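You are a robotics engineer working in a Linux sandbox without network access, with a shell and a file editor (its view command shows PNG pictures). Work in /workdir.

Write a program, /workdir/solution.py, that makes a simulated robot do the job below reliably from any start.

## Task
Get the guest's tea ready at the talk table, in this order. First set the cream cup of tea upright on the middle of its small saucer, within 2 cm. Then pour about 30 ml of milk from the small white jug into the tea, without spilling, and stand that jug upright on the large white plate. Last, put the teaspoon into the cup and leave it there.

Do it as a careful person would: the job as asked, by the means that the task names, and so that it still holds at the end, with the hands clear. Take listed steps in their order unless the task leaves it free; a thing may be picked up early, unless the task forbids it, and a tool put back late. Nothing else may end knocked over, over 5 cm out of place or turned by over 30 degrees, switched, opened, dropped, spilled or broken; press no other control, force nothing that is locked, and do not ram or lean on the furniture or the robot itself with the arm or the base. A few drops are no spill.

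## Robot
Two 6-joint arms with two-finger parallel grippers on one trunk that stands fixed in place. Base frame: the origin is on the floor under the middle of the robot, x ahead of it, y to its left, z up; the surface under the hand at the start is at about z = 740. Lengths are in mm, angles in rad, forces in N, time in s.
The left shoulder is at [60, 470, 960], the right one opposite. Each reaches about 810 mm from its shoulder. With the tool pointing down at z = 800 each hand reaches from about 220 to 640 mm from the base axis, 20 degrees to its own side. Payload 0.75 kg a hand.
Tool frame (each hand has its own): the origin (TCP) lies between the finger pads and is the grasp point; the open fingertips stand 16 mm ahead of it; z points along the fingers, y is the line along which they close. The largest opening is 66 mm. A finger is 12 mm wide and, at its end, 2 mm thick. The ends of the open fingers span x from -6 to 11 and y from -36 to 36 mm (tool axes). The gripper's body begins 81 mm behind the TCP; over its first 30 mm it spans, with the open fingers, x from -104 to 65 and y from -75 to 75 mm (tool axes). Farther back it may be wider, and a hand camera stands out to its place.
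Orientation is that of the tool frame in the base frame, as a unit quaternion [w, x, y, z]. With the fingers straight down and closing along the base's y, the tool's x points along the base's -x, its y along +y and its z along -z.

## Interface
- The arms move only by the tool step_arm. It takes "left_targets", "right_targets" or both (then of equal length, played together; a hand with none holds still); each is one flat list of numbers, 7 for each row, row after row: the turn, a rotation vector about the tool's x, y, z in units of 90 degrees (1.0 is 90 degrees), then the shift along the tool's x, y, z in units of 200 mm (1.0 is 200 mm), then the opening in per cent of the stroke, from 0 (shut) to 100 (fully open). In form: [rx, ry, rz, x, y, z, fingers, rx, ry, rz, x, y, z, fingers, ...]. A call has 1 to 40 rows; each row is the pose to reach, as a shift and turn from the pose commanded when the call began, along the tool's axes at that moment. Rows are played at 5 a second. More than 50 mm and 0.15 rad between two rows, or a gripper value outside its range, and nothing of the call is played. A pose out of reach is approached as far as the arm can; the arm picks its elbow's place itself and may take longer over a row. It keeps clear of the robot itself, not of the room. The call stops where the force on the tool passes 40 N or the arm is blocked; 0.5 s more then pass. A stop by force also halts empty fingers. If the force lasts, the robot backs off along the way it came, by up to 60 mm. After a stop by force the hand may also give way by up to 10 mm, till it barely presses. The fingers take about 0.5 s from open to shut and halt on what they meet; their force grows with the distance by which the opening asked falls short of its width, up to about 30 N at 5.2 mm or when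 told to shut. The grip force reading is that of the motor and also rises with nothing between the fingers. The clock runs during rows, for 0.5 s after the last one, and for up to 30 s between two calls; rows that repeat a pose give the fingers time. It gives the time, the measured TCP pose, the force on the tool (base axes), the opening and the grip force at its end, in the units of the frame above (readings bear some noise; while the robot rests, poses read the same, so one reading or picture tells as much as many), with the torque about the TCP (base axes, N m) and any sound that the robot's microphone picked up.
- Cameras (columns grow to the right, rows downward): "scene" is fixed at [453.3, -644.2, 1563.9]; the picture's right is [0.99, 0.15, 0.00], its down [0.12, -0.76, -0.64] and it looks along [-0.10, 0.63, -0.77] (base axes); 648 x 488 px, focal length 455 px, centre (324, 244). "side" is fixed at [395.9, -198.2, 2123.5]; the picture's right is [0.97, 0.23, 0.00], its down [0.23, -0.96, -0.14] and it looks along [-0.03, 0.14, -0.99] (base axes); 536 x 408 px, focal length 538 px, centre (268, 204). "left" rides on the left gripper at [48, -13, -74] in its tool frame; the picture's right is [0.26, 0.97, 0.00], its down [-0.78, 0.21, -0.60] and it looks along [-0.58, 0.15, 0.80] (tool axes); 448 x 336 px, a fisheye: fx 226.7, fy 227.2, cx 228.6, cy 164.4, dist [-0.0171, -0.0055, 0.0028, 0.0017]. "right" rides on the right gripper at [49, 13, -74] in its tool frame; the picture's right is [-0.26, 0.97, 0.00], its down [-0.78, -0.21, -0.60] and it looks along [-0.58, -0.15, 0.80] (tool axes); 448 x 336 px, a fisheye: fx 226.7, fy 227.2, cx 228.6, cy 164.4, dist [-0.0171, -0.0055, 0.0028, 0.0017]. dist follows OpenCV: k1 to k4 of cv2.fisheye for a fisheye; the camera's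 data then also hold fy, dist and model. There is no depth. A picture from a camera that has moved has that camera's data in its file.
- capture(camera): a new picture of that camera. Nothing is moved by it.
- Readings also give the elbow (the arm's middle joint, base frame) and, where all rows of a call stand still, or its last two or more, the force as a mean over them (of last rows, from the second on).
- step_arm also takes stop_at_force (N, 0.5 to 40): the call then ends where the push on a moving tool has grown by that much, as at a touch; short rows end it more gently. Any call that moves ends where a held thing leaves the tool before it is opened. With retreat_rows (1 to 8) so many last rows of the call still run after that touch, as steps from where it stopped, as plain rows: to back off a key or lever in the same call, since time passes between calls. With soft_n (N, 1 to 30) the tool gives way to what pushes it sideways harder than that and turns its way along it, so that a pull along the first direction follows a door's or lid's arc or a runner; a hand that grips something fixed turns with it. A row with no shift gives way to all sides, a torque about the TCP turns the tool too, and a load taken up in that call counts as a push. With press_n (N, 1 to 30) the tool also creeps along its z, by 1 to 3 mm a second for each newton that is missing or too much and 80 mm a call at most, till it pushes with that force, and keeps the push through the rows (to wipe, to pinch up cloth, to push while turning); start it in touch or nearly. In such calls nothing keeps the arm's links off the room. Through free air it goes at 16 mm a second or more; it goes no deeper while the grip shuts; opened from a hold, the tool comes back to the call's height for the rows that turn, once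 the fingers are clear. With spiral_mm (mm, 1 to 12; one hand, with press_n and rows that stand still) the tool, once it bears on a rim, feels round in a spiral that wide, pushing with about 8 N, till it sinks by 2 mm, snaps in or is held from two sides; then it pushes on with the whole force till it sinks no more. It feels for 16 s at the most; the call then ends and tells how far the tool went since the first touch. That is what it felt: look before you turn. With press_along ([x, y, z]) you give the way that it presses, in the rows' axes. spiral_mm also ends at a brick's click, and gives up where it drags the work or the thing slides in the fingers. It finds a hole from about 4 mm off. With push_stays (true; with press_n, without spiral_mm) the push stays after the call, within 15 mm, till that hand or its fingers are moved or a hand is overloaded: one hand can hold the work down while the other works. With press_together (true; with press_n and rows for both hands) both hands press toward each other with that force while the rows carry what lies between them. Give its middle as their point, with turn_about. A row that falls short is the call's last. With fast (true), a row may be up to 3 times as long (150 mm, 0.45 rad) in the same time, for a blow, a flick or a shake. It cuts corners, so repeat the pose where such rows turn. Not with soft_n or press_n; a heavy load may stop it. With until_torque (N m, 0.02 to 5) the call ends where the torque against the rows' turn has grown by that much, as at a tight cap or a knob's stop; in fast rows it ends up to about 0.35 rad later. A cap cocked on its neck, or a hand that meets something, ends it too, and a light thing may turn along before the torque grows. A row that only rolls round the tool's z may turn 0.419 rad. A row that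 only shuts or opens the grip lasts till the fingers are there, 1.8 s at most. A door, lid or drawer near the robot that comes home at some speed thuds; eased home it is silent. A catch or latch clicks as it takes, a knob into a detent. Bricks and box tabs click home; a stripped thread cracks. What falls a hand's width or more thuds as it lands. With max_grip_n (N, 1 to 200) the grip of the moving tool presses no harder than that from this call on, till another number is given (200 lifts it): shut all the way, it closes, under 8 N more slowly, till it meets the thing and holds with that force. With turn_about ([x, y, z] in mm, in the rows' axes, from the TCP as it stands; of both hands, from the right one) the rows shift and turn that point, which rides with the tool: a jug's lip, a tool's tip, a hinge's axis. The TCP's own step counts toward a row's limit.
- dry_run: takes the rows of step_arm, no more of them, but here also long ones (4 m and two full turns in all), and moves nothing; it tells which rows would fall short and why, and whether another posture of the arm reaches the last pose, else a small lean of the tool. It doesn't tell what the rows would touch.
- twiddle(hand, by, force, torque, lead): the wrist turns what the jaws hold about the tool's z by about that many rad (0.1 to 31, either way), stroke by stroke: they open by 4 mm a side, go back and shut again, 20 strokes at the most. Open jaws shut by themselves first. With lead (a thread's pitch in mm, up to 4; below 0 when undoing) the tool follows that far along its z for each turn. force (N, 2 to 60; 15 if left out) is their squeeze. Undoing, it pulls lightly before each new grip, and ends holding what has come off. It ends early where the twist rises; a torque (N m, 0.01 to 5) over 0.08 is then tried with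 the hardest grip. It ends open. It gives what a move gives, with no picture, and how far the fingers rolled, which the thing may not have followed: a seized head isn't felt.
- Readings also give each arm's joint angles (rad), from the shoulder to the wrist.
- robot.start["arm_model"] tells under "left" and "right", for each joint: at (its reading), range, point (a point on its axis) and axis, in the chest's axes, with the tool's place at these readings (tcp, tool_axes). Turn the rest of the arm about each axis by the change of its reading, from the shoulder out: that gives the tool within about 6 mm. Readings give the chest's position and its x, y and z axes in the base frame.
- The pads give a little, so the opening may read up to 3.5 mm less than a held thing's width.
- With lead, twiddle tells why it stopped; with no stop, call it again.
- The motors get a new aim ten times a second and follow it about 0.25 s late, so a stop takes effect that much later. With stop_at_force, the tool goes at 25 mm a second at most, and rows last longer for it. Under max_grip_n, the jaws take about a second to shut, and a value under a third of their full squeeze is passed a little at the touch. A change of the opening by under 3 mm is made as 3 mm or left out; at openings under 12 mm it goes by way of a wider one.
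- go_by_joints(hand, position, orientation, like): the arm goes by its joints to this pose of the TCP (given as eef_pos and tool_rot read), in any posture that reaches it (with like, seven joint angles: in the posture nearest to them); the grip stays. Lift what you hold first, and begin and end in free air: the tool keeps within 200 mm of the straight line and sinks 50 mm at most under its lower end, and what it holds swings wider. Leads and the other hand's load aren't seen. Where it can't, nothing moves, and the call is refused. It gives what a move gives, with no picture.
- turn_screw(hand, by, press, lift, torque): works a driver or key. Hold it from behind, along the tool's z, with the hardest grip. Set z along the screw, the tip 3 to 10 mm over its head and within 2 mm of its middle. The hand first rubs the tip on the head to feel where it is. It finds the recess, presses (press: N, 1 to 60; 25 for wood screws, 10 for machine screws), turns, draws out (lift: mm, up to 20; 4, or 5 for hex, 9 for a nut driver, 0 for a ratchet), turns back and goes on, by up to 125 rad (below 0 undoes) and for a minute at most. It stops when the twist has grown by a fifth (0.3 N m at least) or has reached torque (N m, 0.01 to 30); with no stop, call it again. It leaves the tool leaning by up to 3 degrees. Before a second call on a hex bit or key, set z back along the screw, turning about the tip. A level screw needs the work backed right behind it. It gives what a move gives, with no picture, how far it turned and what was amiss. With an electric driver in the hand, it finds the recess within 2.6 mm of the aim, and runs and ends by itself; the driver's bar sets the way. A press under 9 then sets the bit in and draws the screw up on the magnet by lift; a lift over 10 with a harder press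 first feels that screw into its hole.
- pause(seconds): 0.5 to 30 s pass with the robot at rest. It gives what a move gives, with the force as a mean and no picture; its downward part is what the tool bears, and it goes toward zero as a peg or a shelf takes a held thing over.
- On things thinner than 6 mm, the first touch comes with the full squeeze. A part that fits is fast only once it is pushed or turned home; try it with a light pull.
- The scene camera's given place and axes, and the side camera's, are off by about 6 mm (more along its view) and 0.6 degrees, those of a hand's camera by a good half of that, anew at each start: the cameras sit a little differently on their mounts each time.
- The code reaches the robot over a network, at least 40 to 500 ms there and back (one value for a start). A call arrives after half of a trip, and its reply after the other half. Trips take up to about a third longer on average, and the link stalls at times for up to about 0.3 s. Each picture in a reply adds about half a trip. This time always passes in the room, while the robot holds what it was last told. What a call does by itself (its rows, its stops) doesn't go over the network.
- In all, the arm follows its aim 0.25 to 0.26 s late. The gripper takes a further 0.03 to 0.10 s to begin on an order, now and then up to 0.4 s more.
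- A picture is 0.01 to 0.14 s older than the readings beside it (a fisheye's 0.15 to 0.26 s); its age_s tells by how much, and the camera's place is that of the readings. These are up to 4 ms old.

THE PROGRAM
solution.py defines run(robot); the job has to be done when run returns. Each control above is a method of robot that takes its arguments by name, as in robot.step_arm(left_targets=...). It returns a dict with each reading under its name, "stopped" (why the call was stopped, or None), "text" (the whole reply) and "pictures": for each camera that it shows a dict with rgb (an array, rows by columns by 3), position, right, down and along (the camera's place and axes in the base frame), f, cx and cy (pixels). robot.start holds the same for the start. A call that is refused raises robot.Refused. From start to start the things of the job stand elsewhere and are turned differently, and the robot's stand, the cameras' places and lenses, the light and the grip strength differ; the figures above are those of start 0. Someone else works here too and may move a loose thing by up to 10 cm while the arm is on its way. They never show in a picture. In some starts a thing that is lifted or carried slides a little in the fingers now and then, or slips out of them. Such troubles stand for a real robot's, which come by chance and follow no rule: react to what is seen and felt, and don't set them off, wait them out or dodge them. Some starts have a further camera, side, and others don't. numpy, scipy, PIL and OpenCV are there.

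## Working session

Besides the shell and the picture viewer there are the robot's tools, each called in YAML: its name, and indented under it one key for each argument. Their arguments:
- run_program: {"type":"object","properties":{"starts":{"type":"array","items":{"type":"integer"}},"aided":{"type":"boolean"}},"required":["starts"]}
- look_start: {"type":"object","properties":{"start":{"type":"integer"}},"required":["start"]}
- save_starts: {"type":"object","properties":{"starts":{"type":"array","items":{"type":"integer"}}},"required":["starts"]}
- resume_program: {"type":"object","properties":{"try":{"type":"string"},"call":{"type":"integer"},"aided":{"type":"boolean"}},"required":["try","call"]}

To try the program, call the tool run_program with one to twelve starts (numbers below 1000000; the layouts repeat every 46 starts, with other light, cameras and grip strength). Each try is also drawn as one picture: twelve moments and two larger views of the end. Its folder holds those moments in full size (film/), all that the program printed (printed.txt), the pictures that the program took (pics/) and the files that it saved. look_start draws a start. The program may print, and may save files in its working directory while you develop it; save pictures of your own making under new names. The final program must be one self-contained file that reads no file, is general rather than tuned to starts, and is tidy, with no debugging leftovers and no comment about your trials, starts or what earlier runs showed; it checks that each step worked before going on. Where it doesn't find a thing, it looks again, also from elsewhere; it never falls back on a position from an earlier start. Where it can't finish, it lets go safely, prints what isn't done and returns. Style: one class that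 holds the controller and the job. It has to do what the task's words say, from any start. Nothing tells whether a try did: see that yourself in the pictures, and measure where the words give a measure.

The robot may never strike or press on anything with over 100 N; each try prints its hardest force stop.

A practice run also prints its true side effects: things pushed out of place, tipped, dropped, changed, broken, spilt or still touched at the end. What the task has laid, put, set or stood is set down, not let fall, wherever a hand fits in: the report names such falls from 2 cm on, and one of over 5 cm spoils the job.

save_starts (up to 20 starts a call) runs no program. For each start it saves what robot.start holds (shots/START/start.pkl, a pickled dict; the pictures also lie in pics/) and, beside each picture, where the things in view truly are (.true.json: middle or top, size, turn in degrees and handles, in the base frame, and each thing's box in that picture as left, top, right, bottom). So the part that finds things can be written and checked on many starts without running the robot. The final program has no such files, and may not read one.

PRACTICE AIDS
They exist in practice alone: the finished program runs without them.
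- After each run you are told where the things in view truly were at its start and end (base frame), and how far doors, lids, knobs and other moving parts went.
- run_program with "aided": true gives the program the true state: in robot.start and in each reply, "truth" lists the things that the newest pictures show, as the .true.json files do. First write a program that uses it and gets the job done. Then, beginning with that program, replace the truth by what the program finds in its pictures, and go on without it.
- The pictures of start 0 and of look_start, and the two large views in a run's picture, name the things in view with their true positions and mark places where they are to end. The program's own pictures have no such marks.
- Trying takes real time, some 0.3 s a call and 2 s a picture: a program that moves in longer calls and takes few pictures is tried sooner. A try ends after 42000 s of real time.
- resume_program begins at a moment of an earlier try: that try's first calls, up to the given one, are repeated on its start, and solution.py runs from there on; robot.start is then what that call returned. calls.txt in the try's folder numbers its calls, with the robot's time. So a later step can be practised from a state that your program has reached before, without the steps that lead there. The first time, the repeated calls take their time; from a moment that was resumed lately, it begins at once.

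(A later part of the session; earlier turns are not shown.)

View /tmp/a.png

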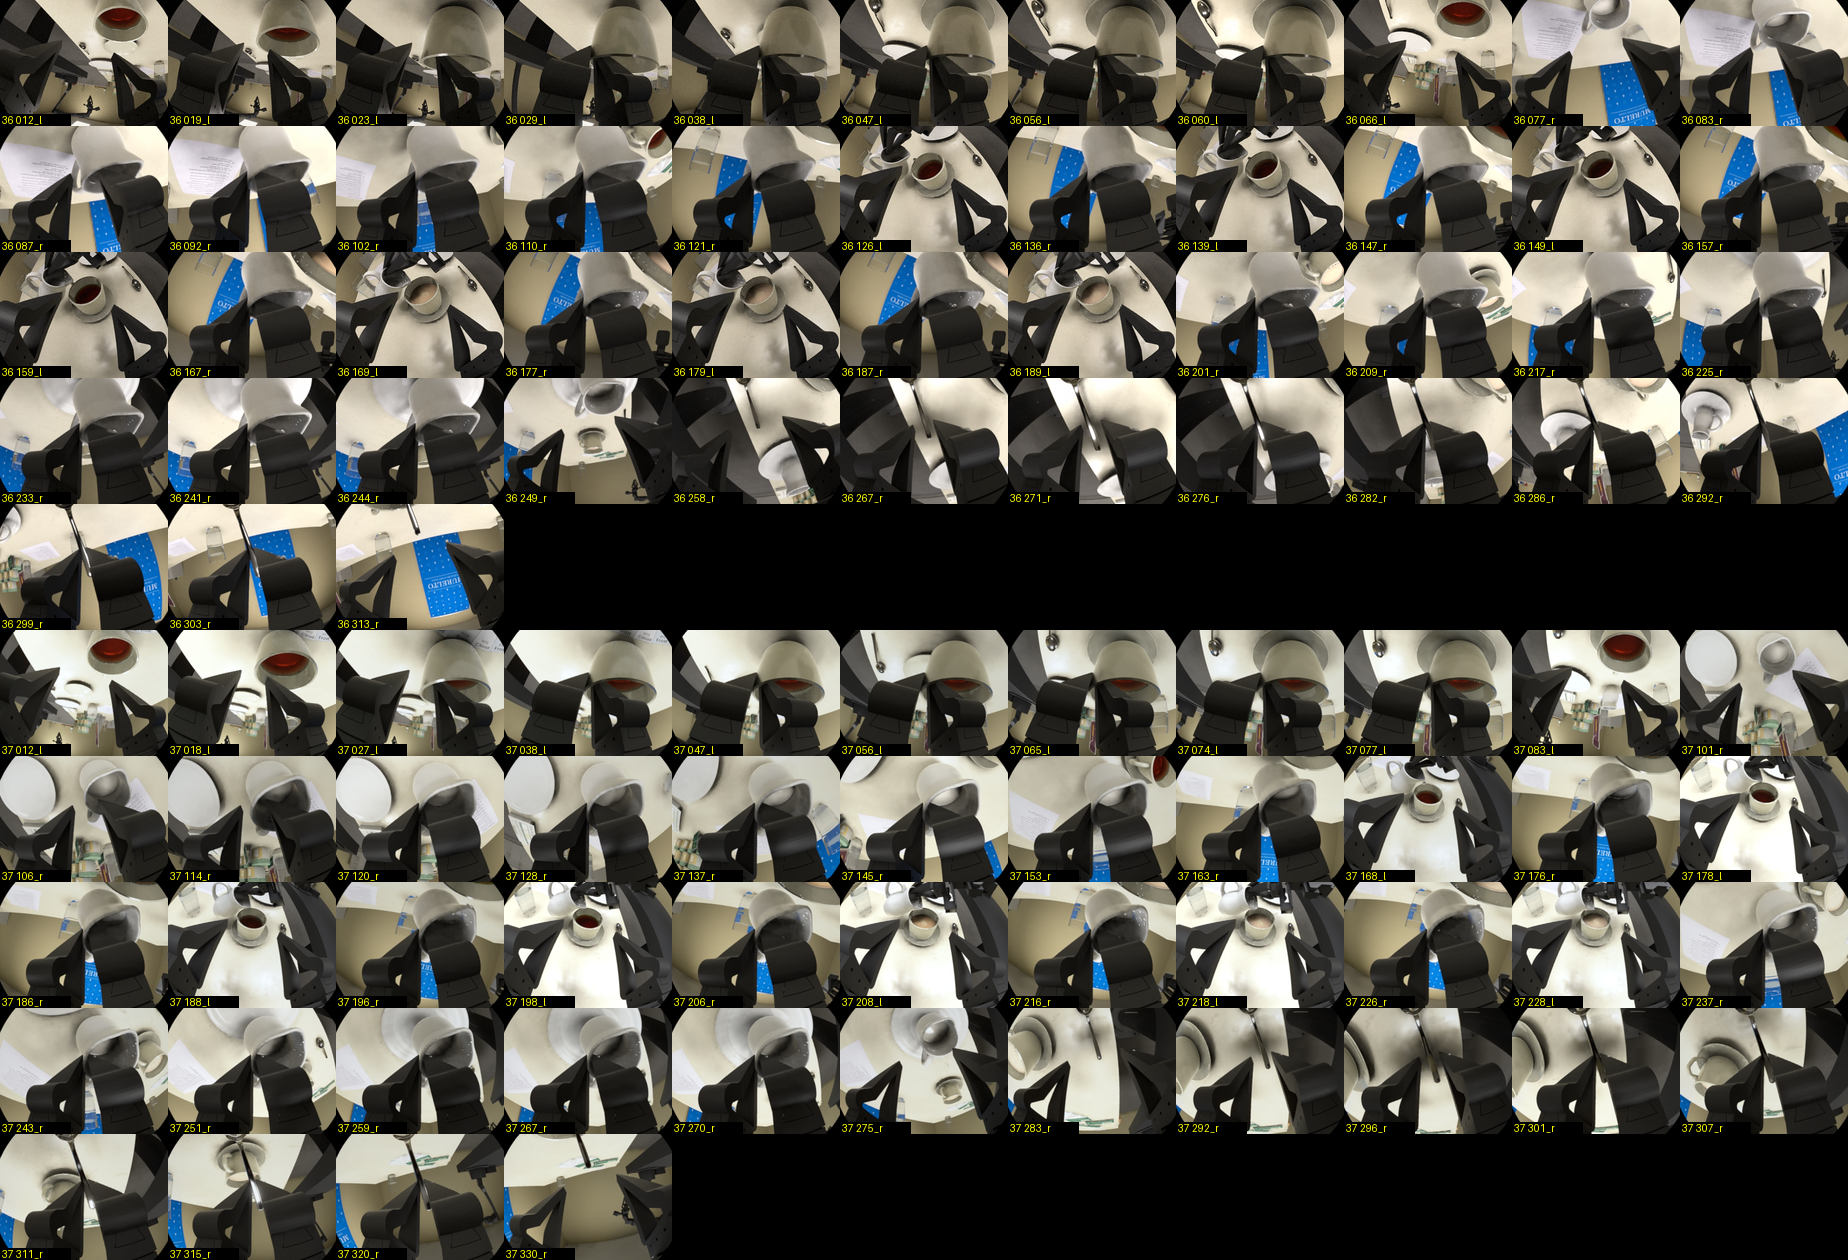

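View /tmp/b.png

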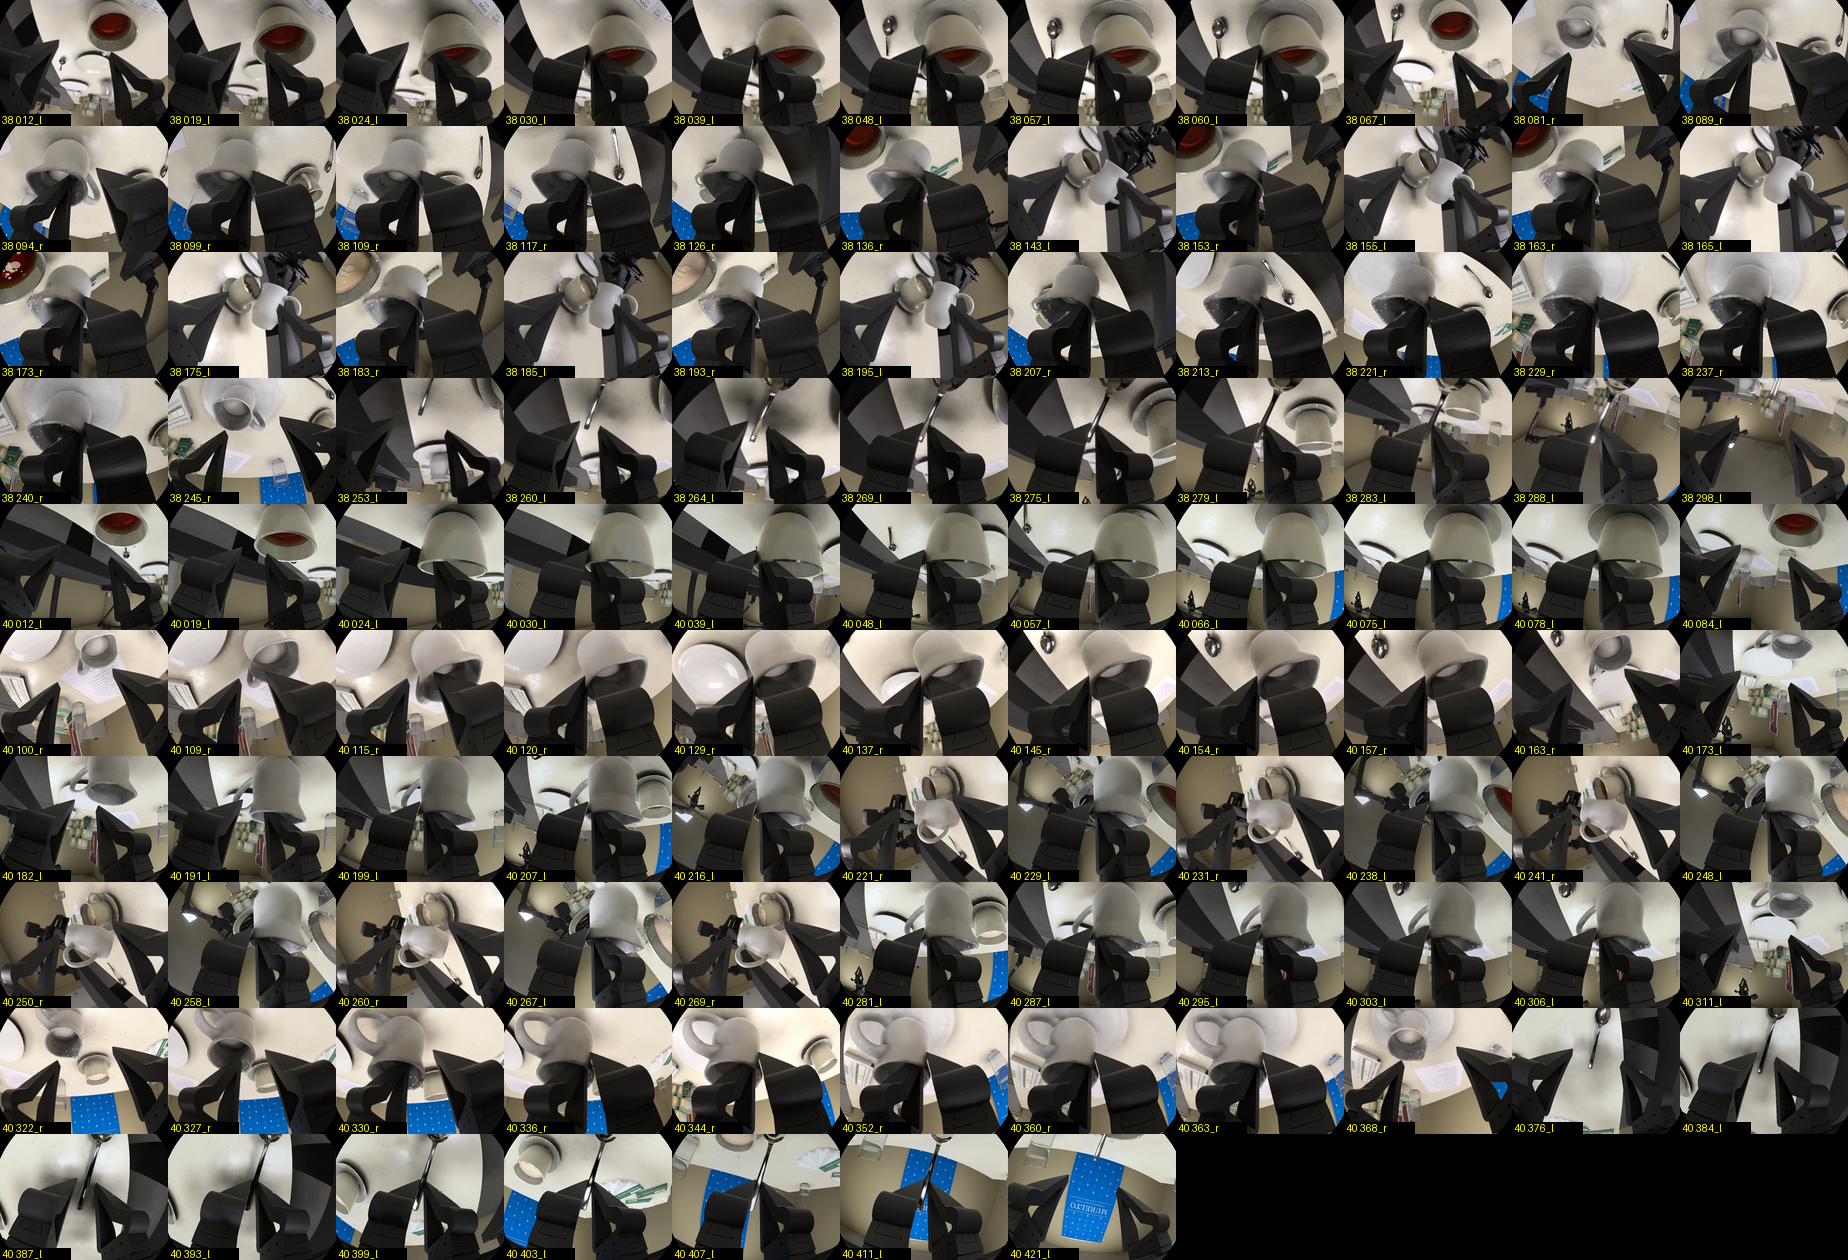

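View /tmp/c.png

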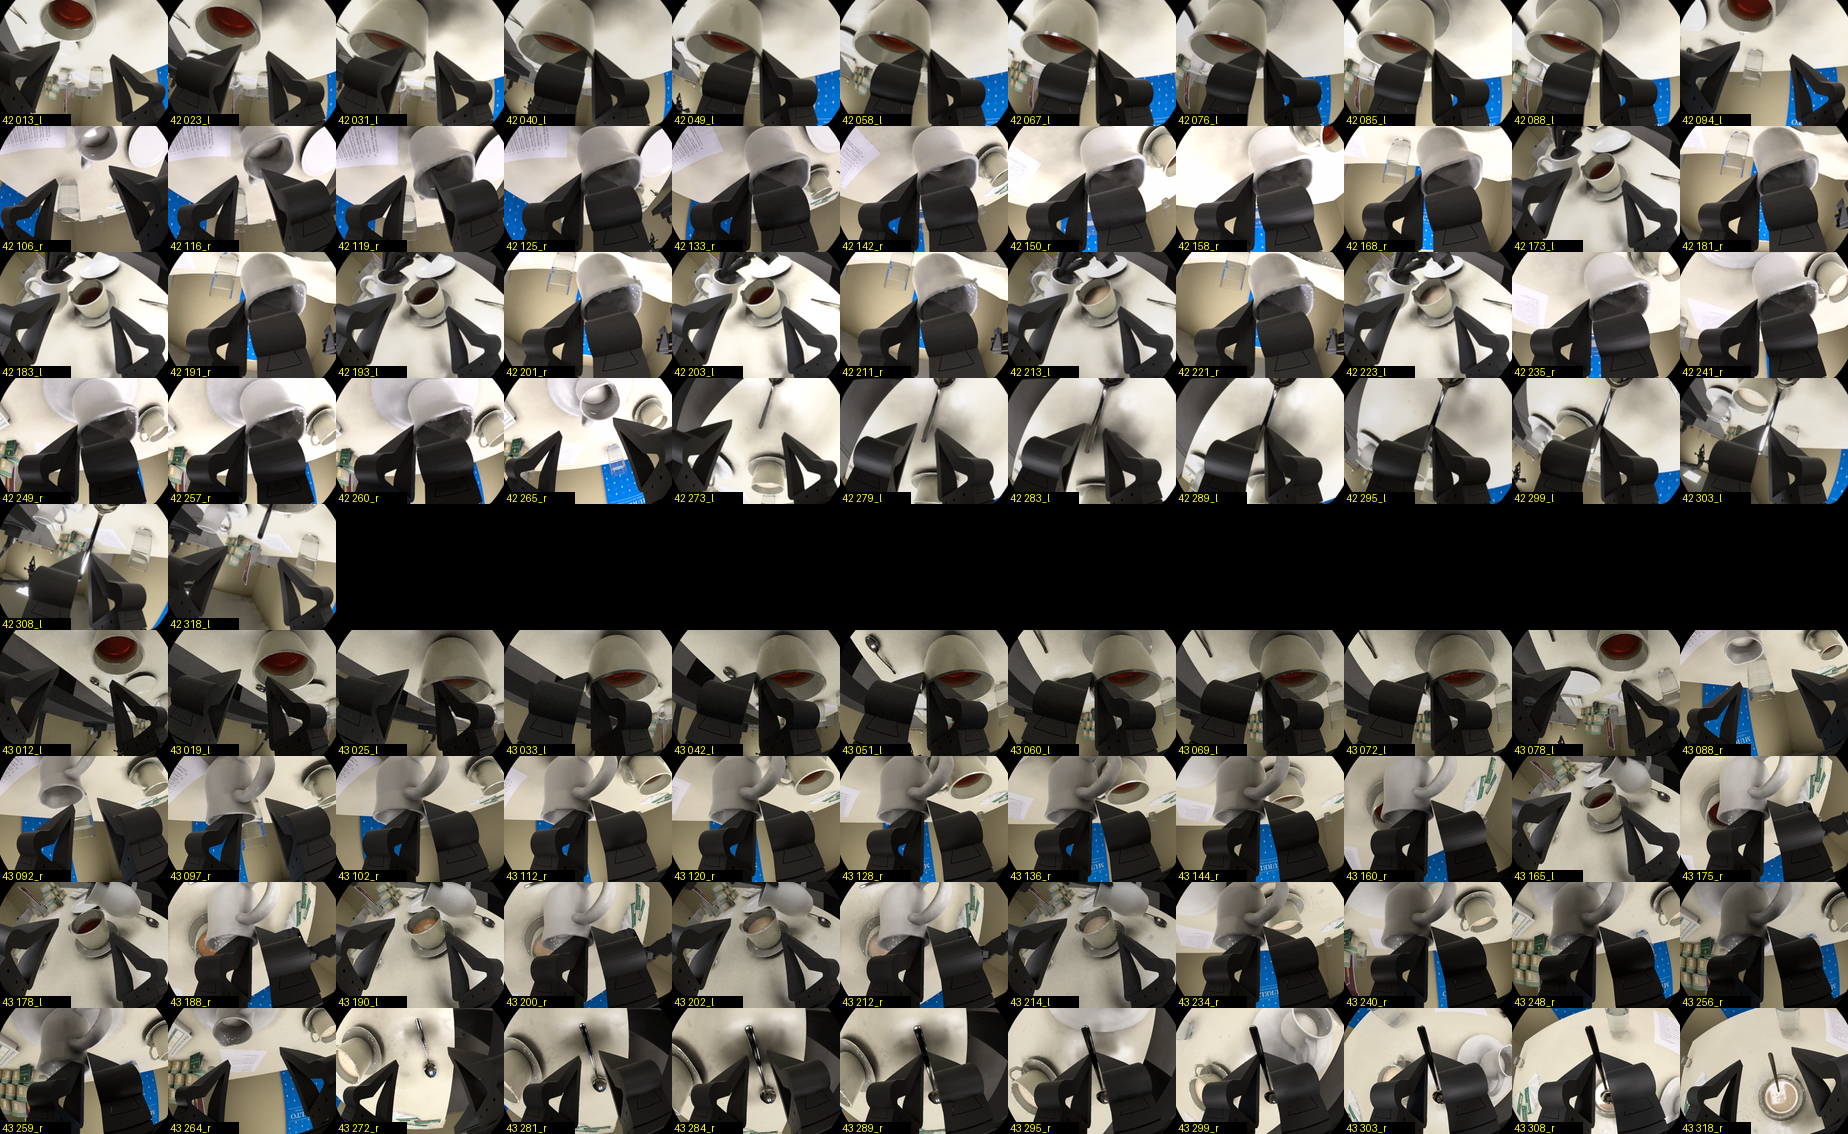

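View /tmp/d.png

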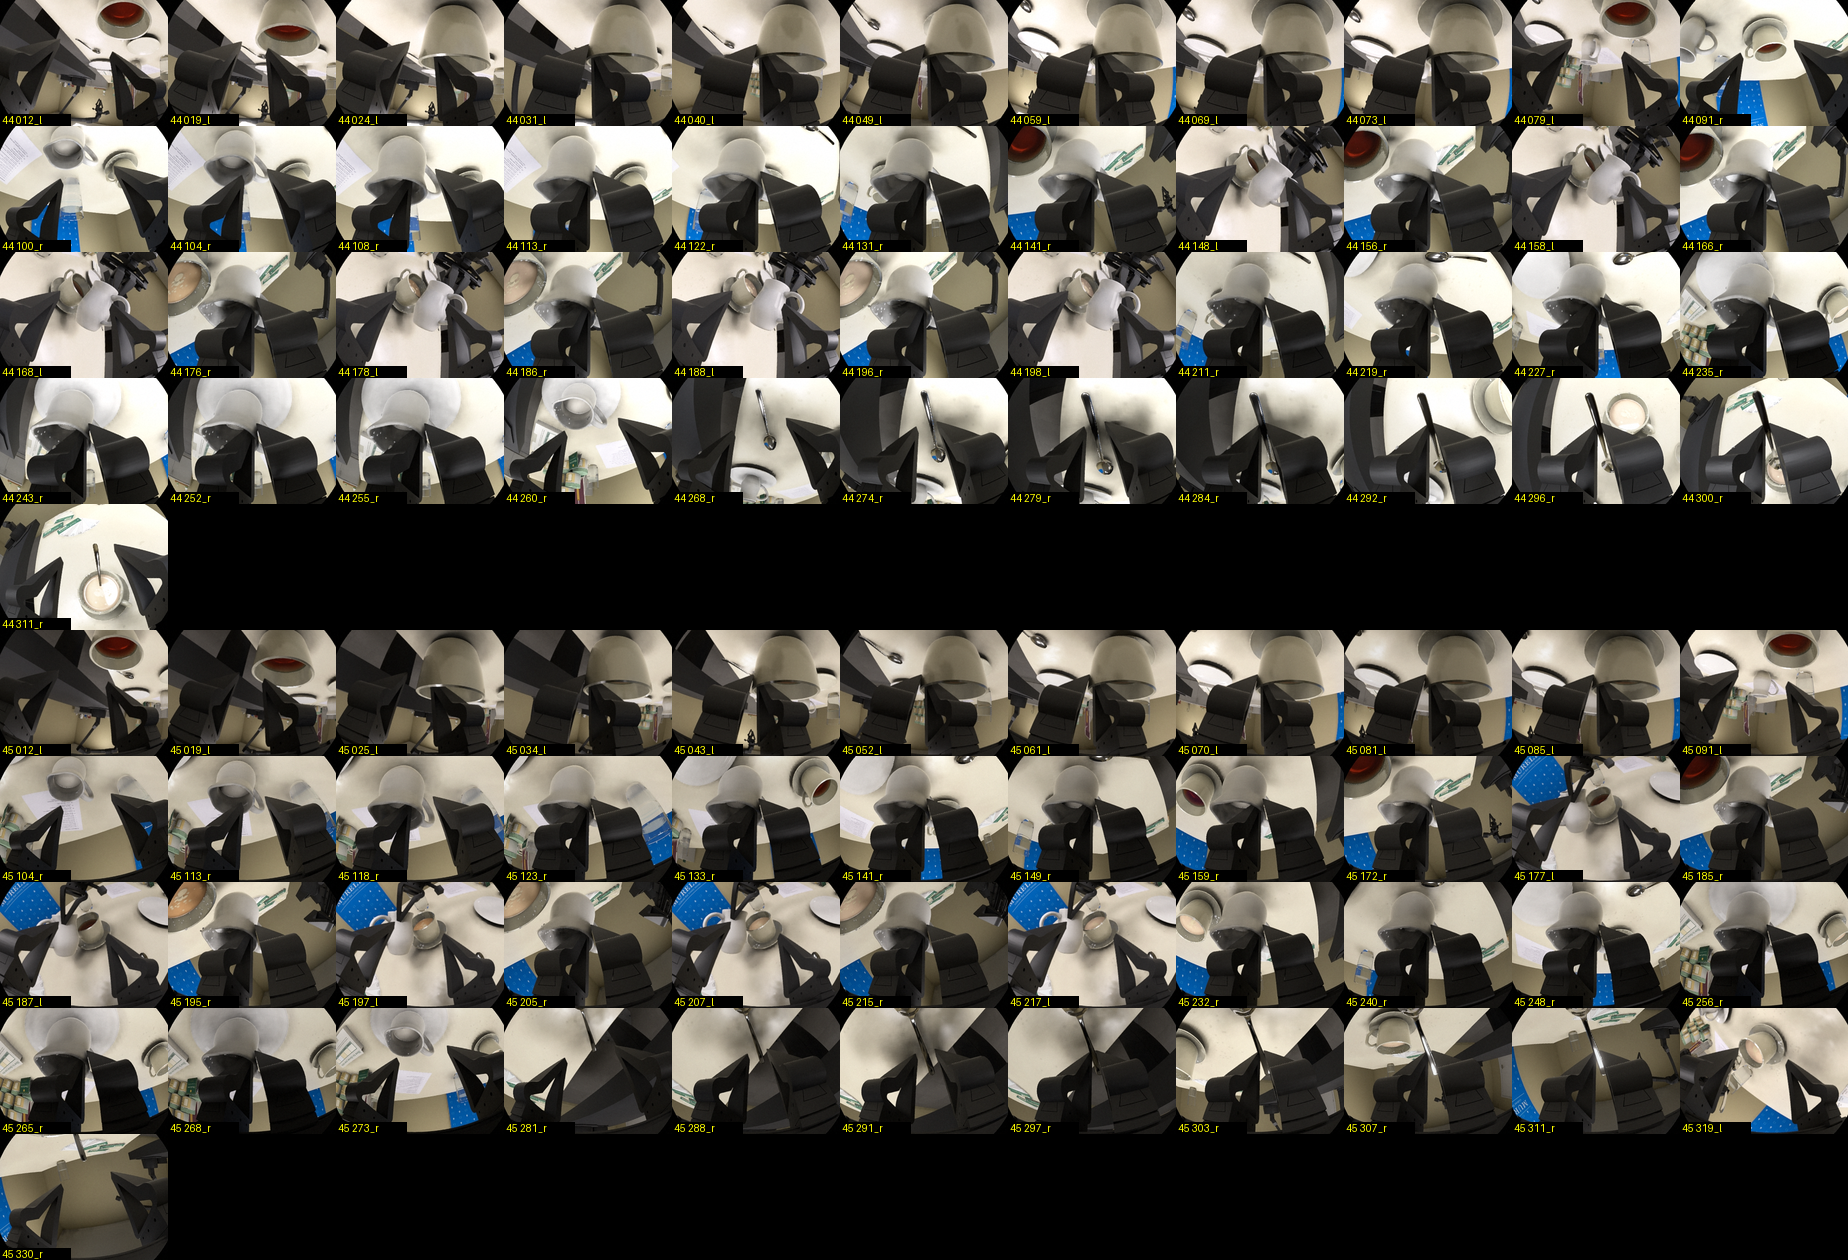

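View /tmp/e.png

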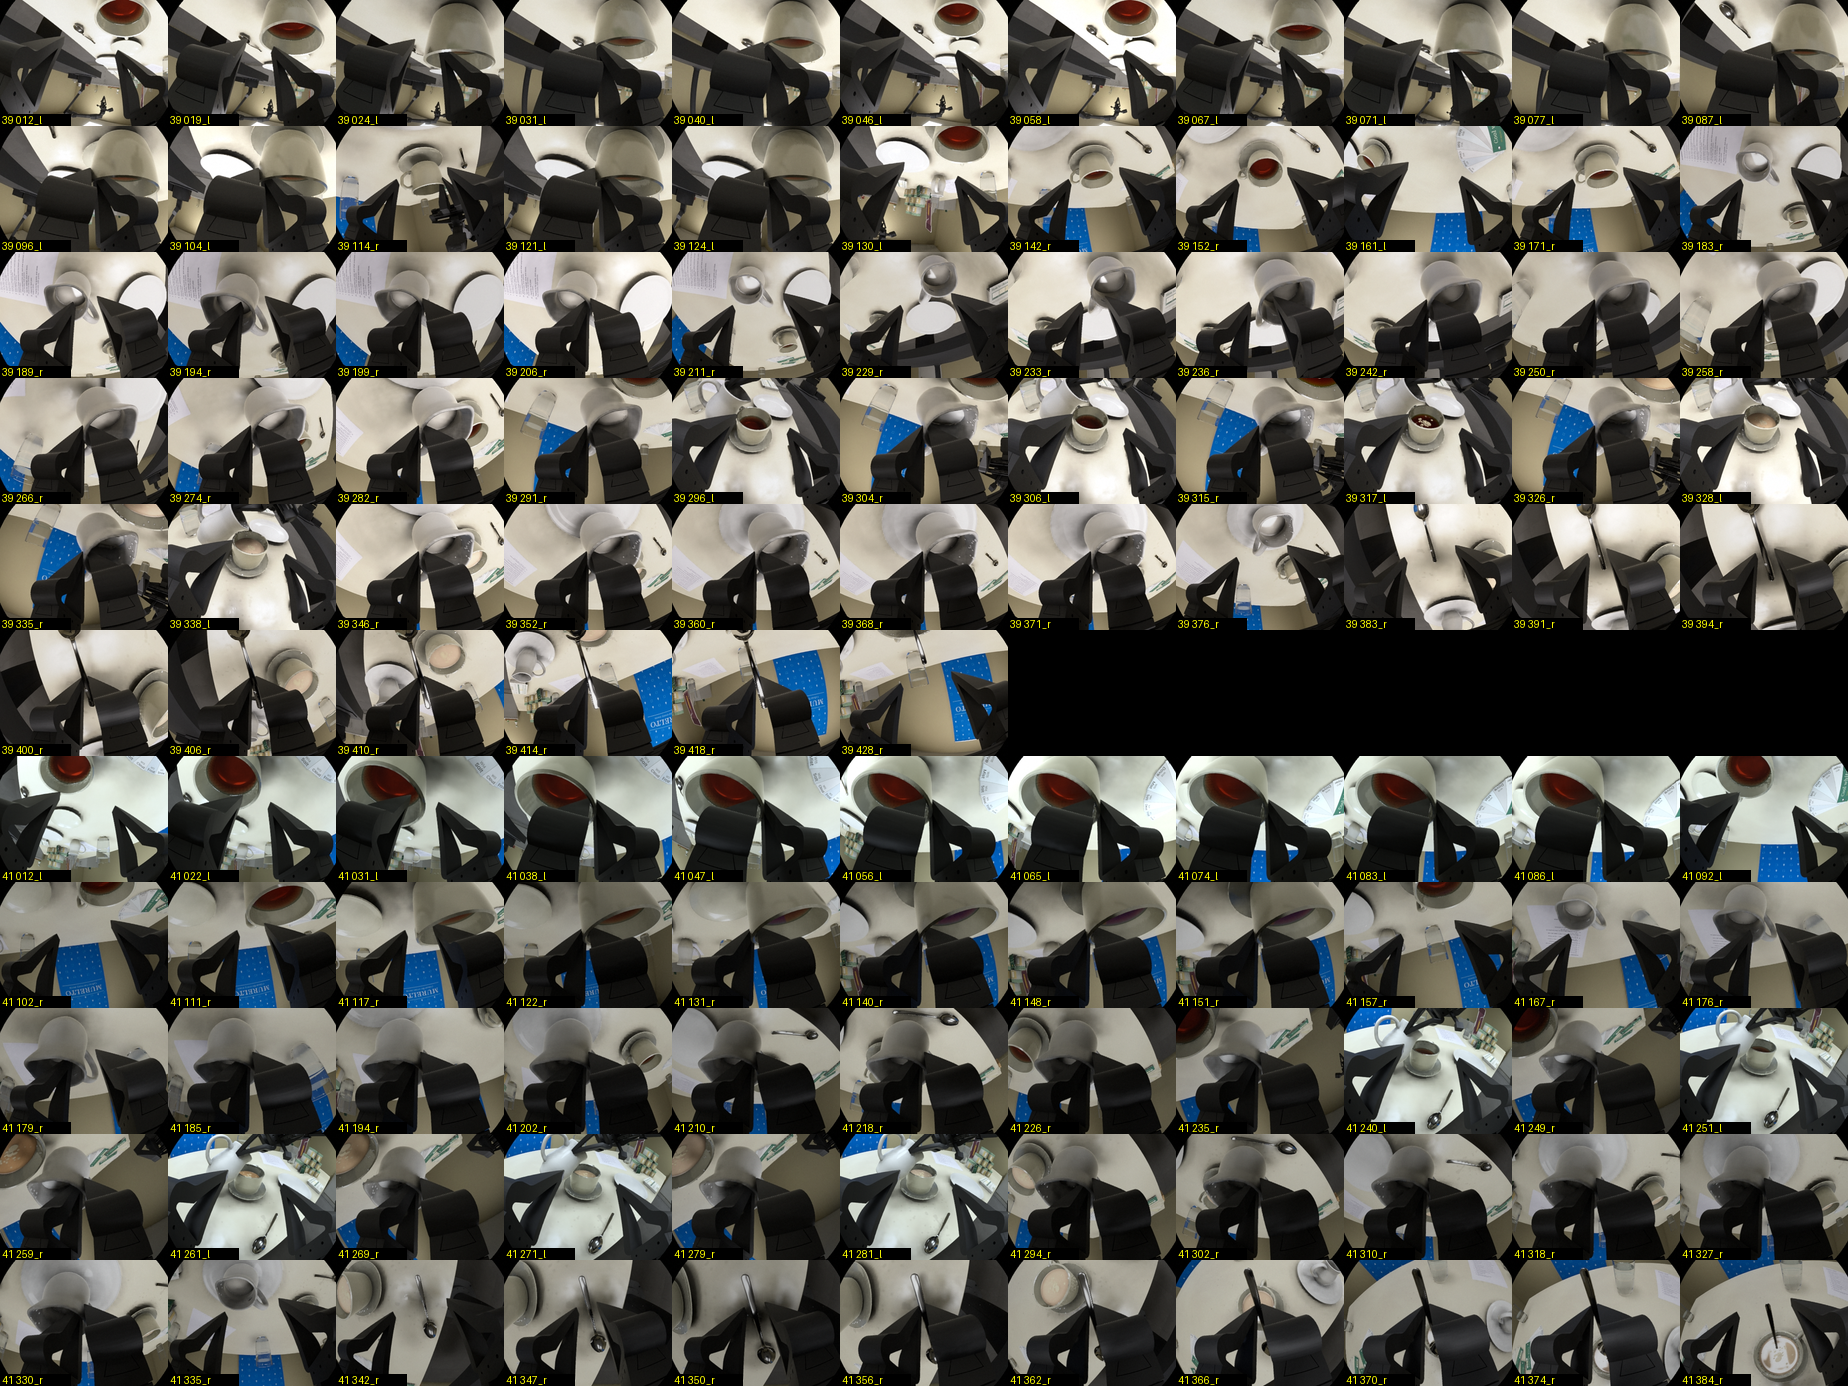

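```bash
cd /workdir; for d in runs/043_* runs/044_*; do cmp -s solution.py $d/solution.py && echo "$d same: $(cat $d/printed.txt)"; done; OMP_NUM_THREADS=1 python3 -c "import solution; print(solution.run)"
```

```text
runs/043_start36 same: The tea is ready, with about 30 ml of milk.
runs/043_start37 same: The tea is ready, with about 32 ml of milk.
runs/043_start38 same: The tea is ready, with about 28 ml of milk.
runs/043_start39 same: The tea is ready, with about 29 ml of milk.
runs/043_start40 same: The tea is ready, with about 28 ml of milk.
runs/044_start41 same: The tea is ready, with about 31 ml of milk.
runs/044_start42 same: The tea is ready, with about 28 ml of milk.
runs/044_start43 same: The tea is ready, with about 28 ml of milk.
runs/044_start44 same: The tea is ready, with about 27 ml of milk.
runs/044_start45 same: The tea is ready, with about 29 ml of milk.
<function run at 0x7f21fa1a6480>
```

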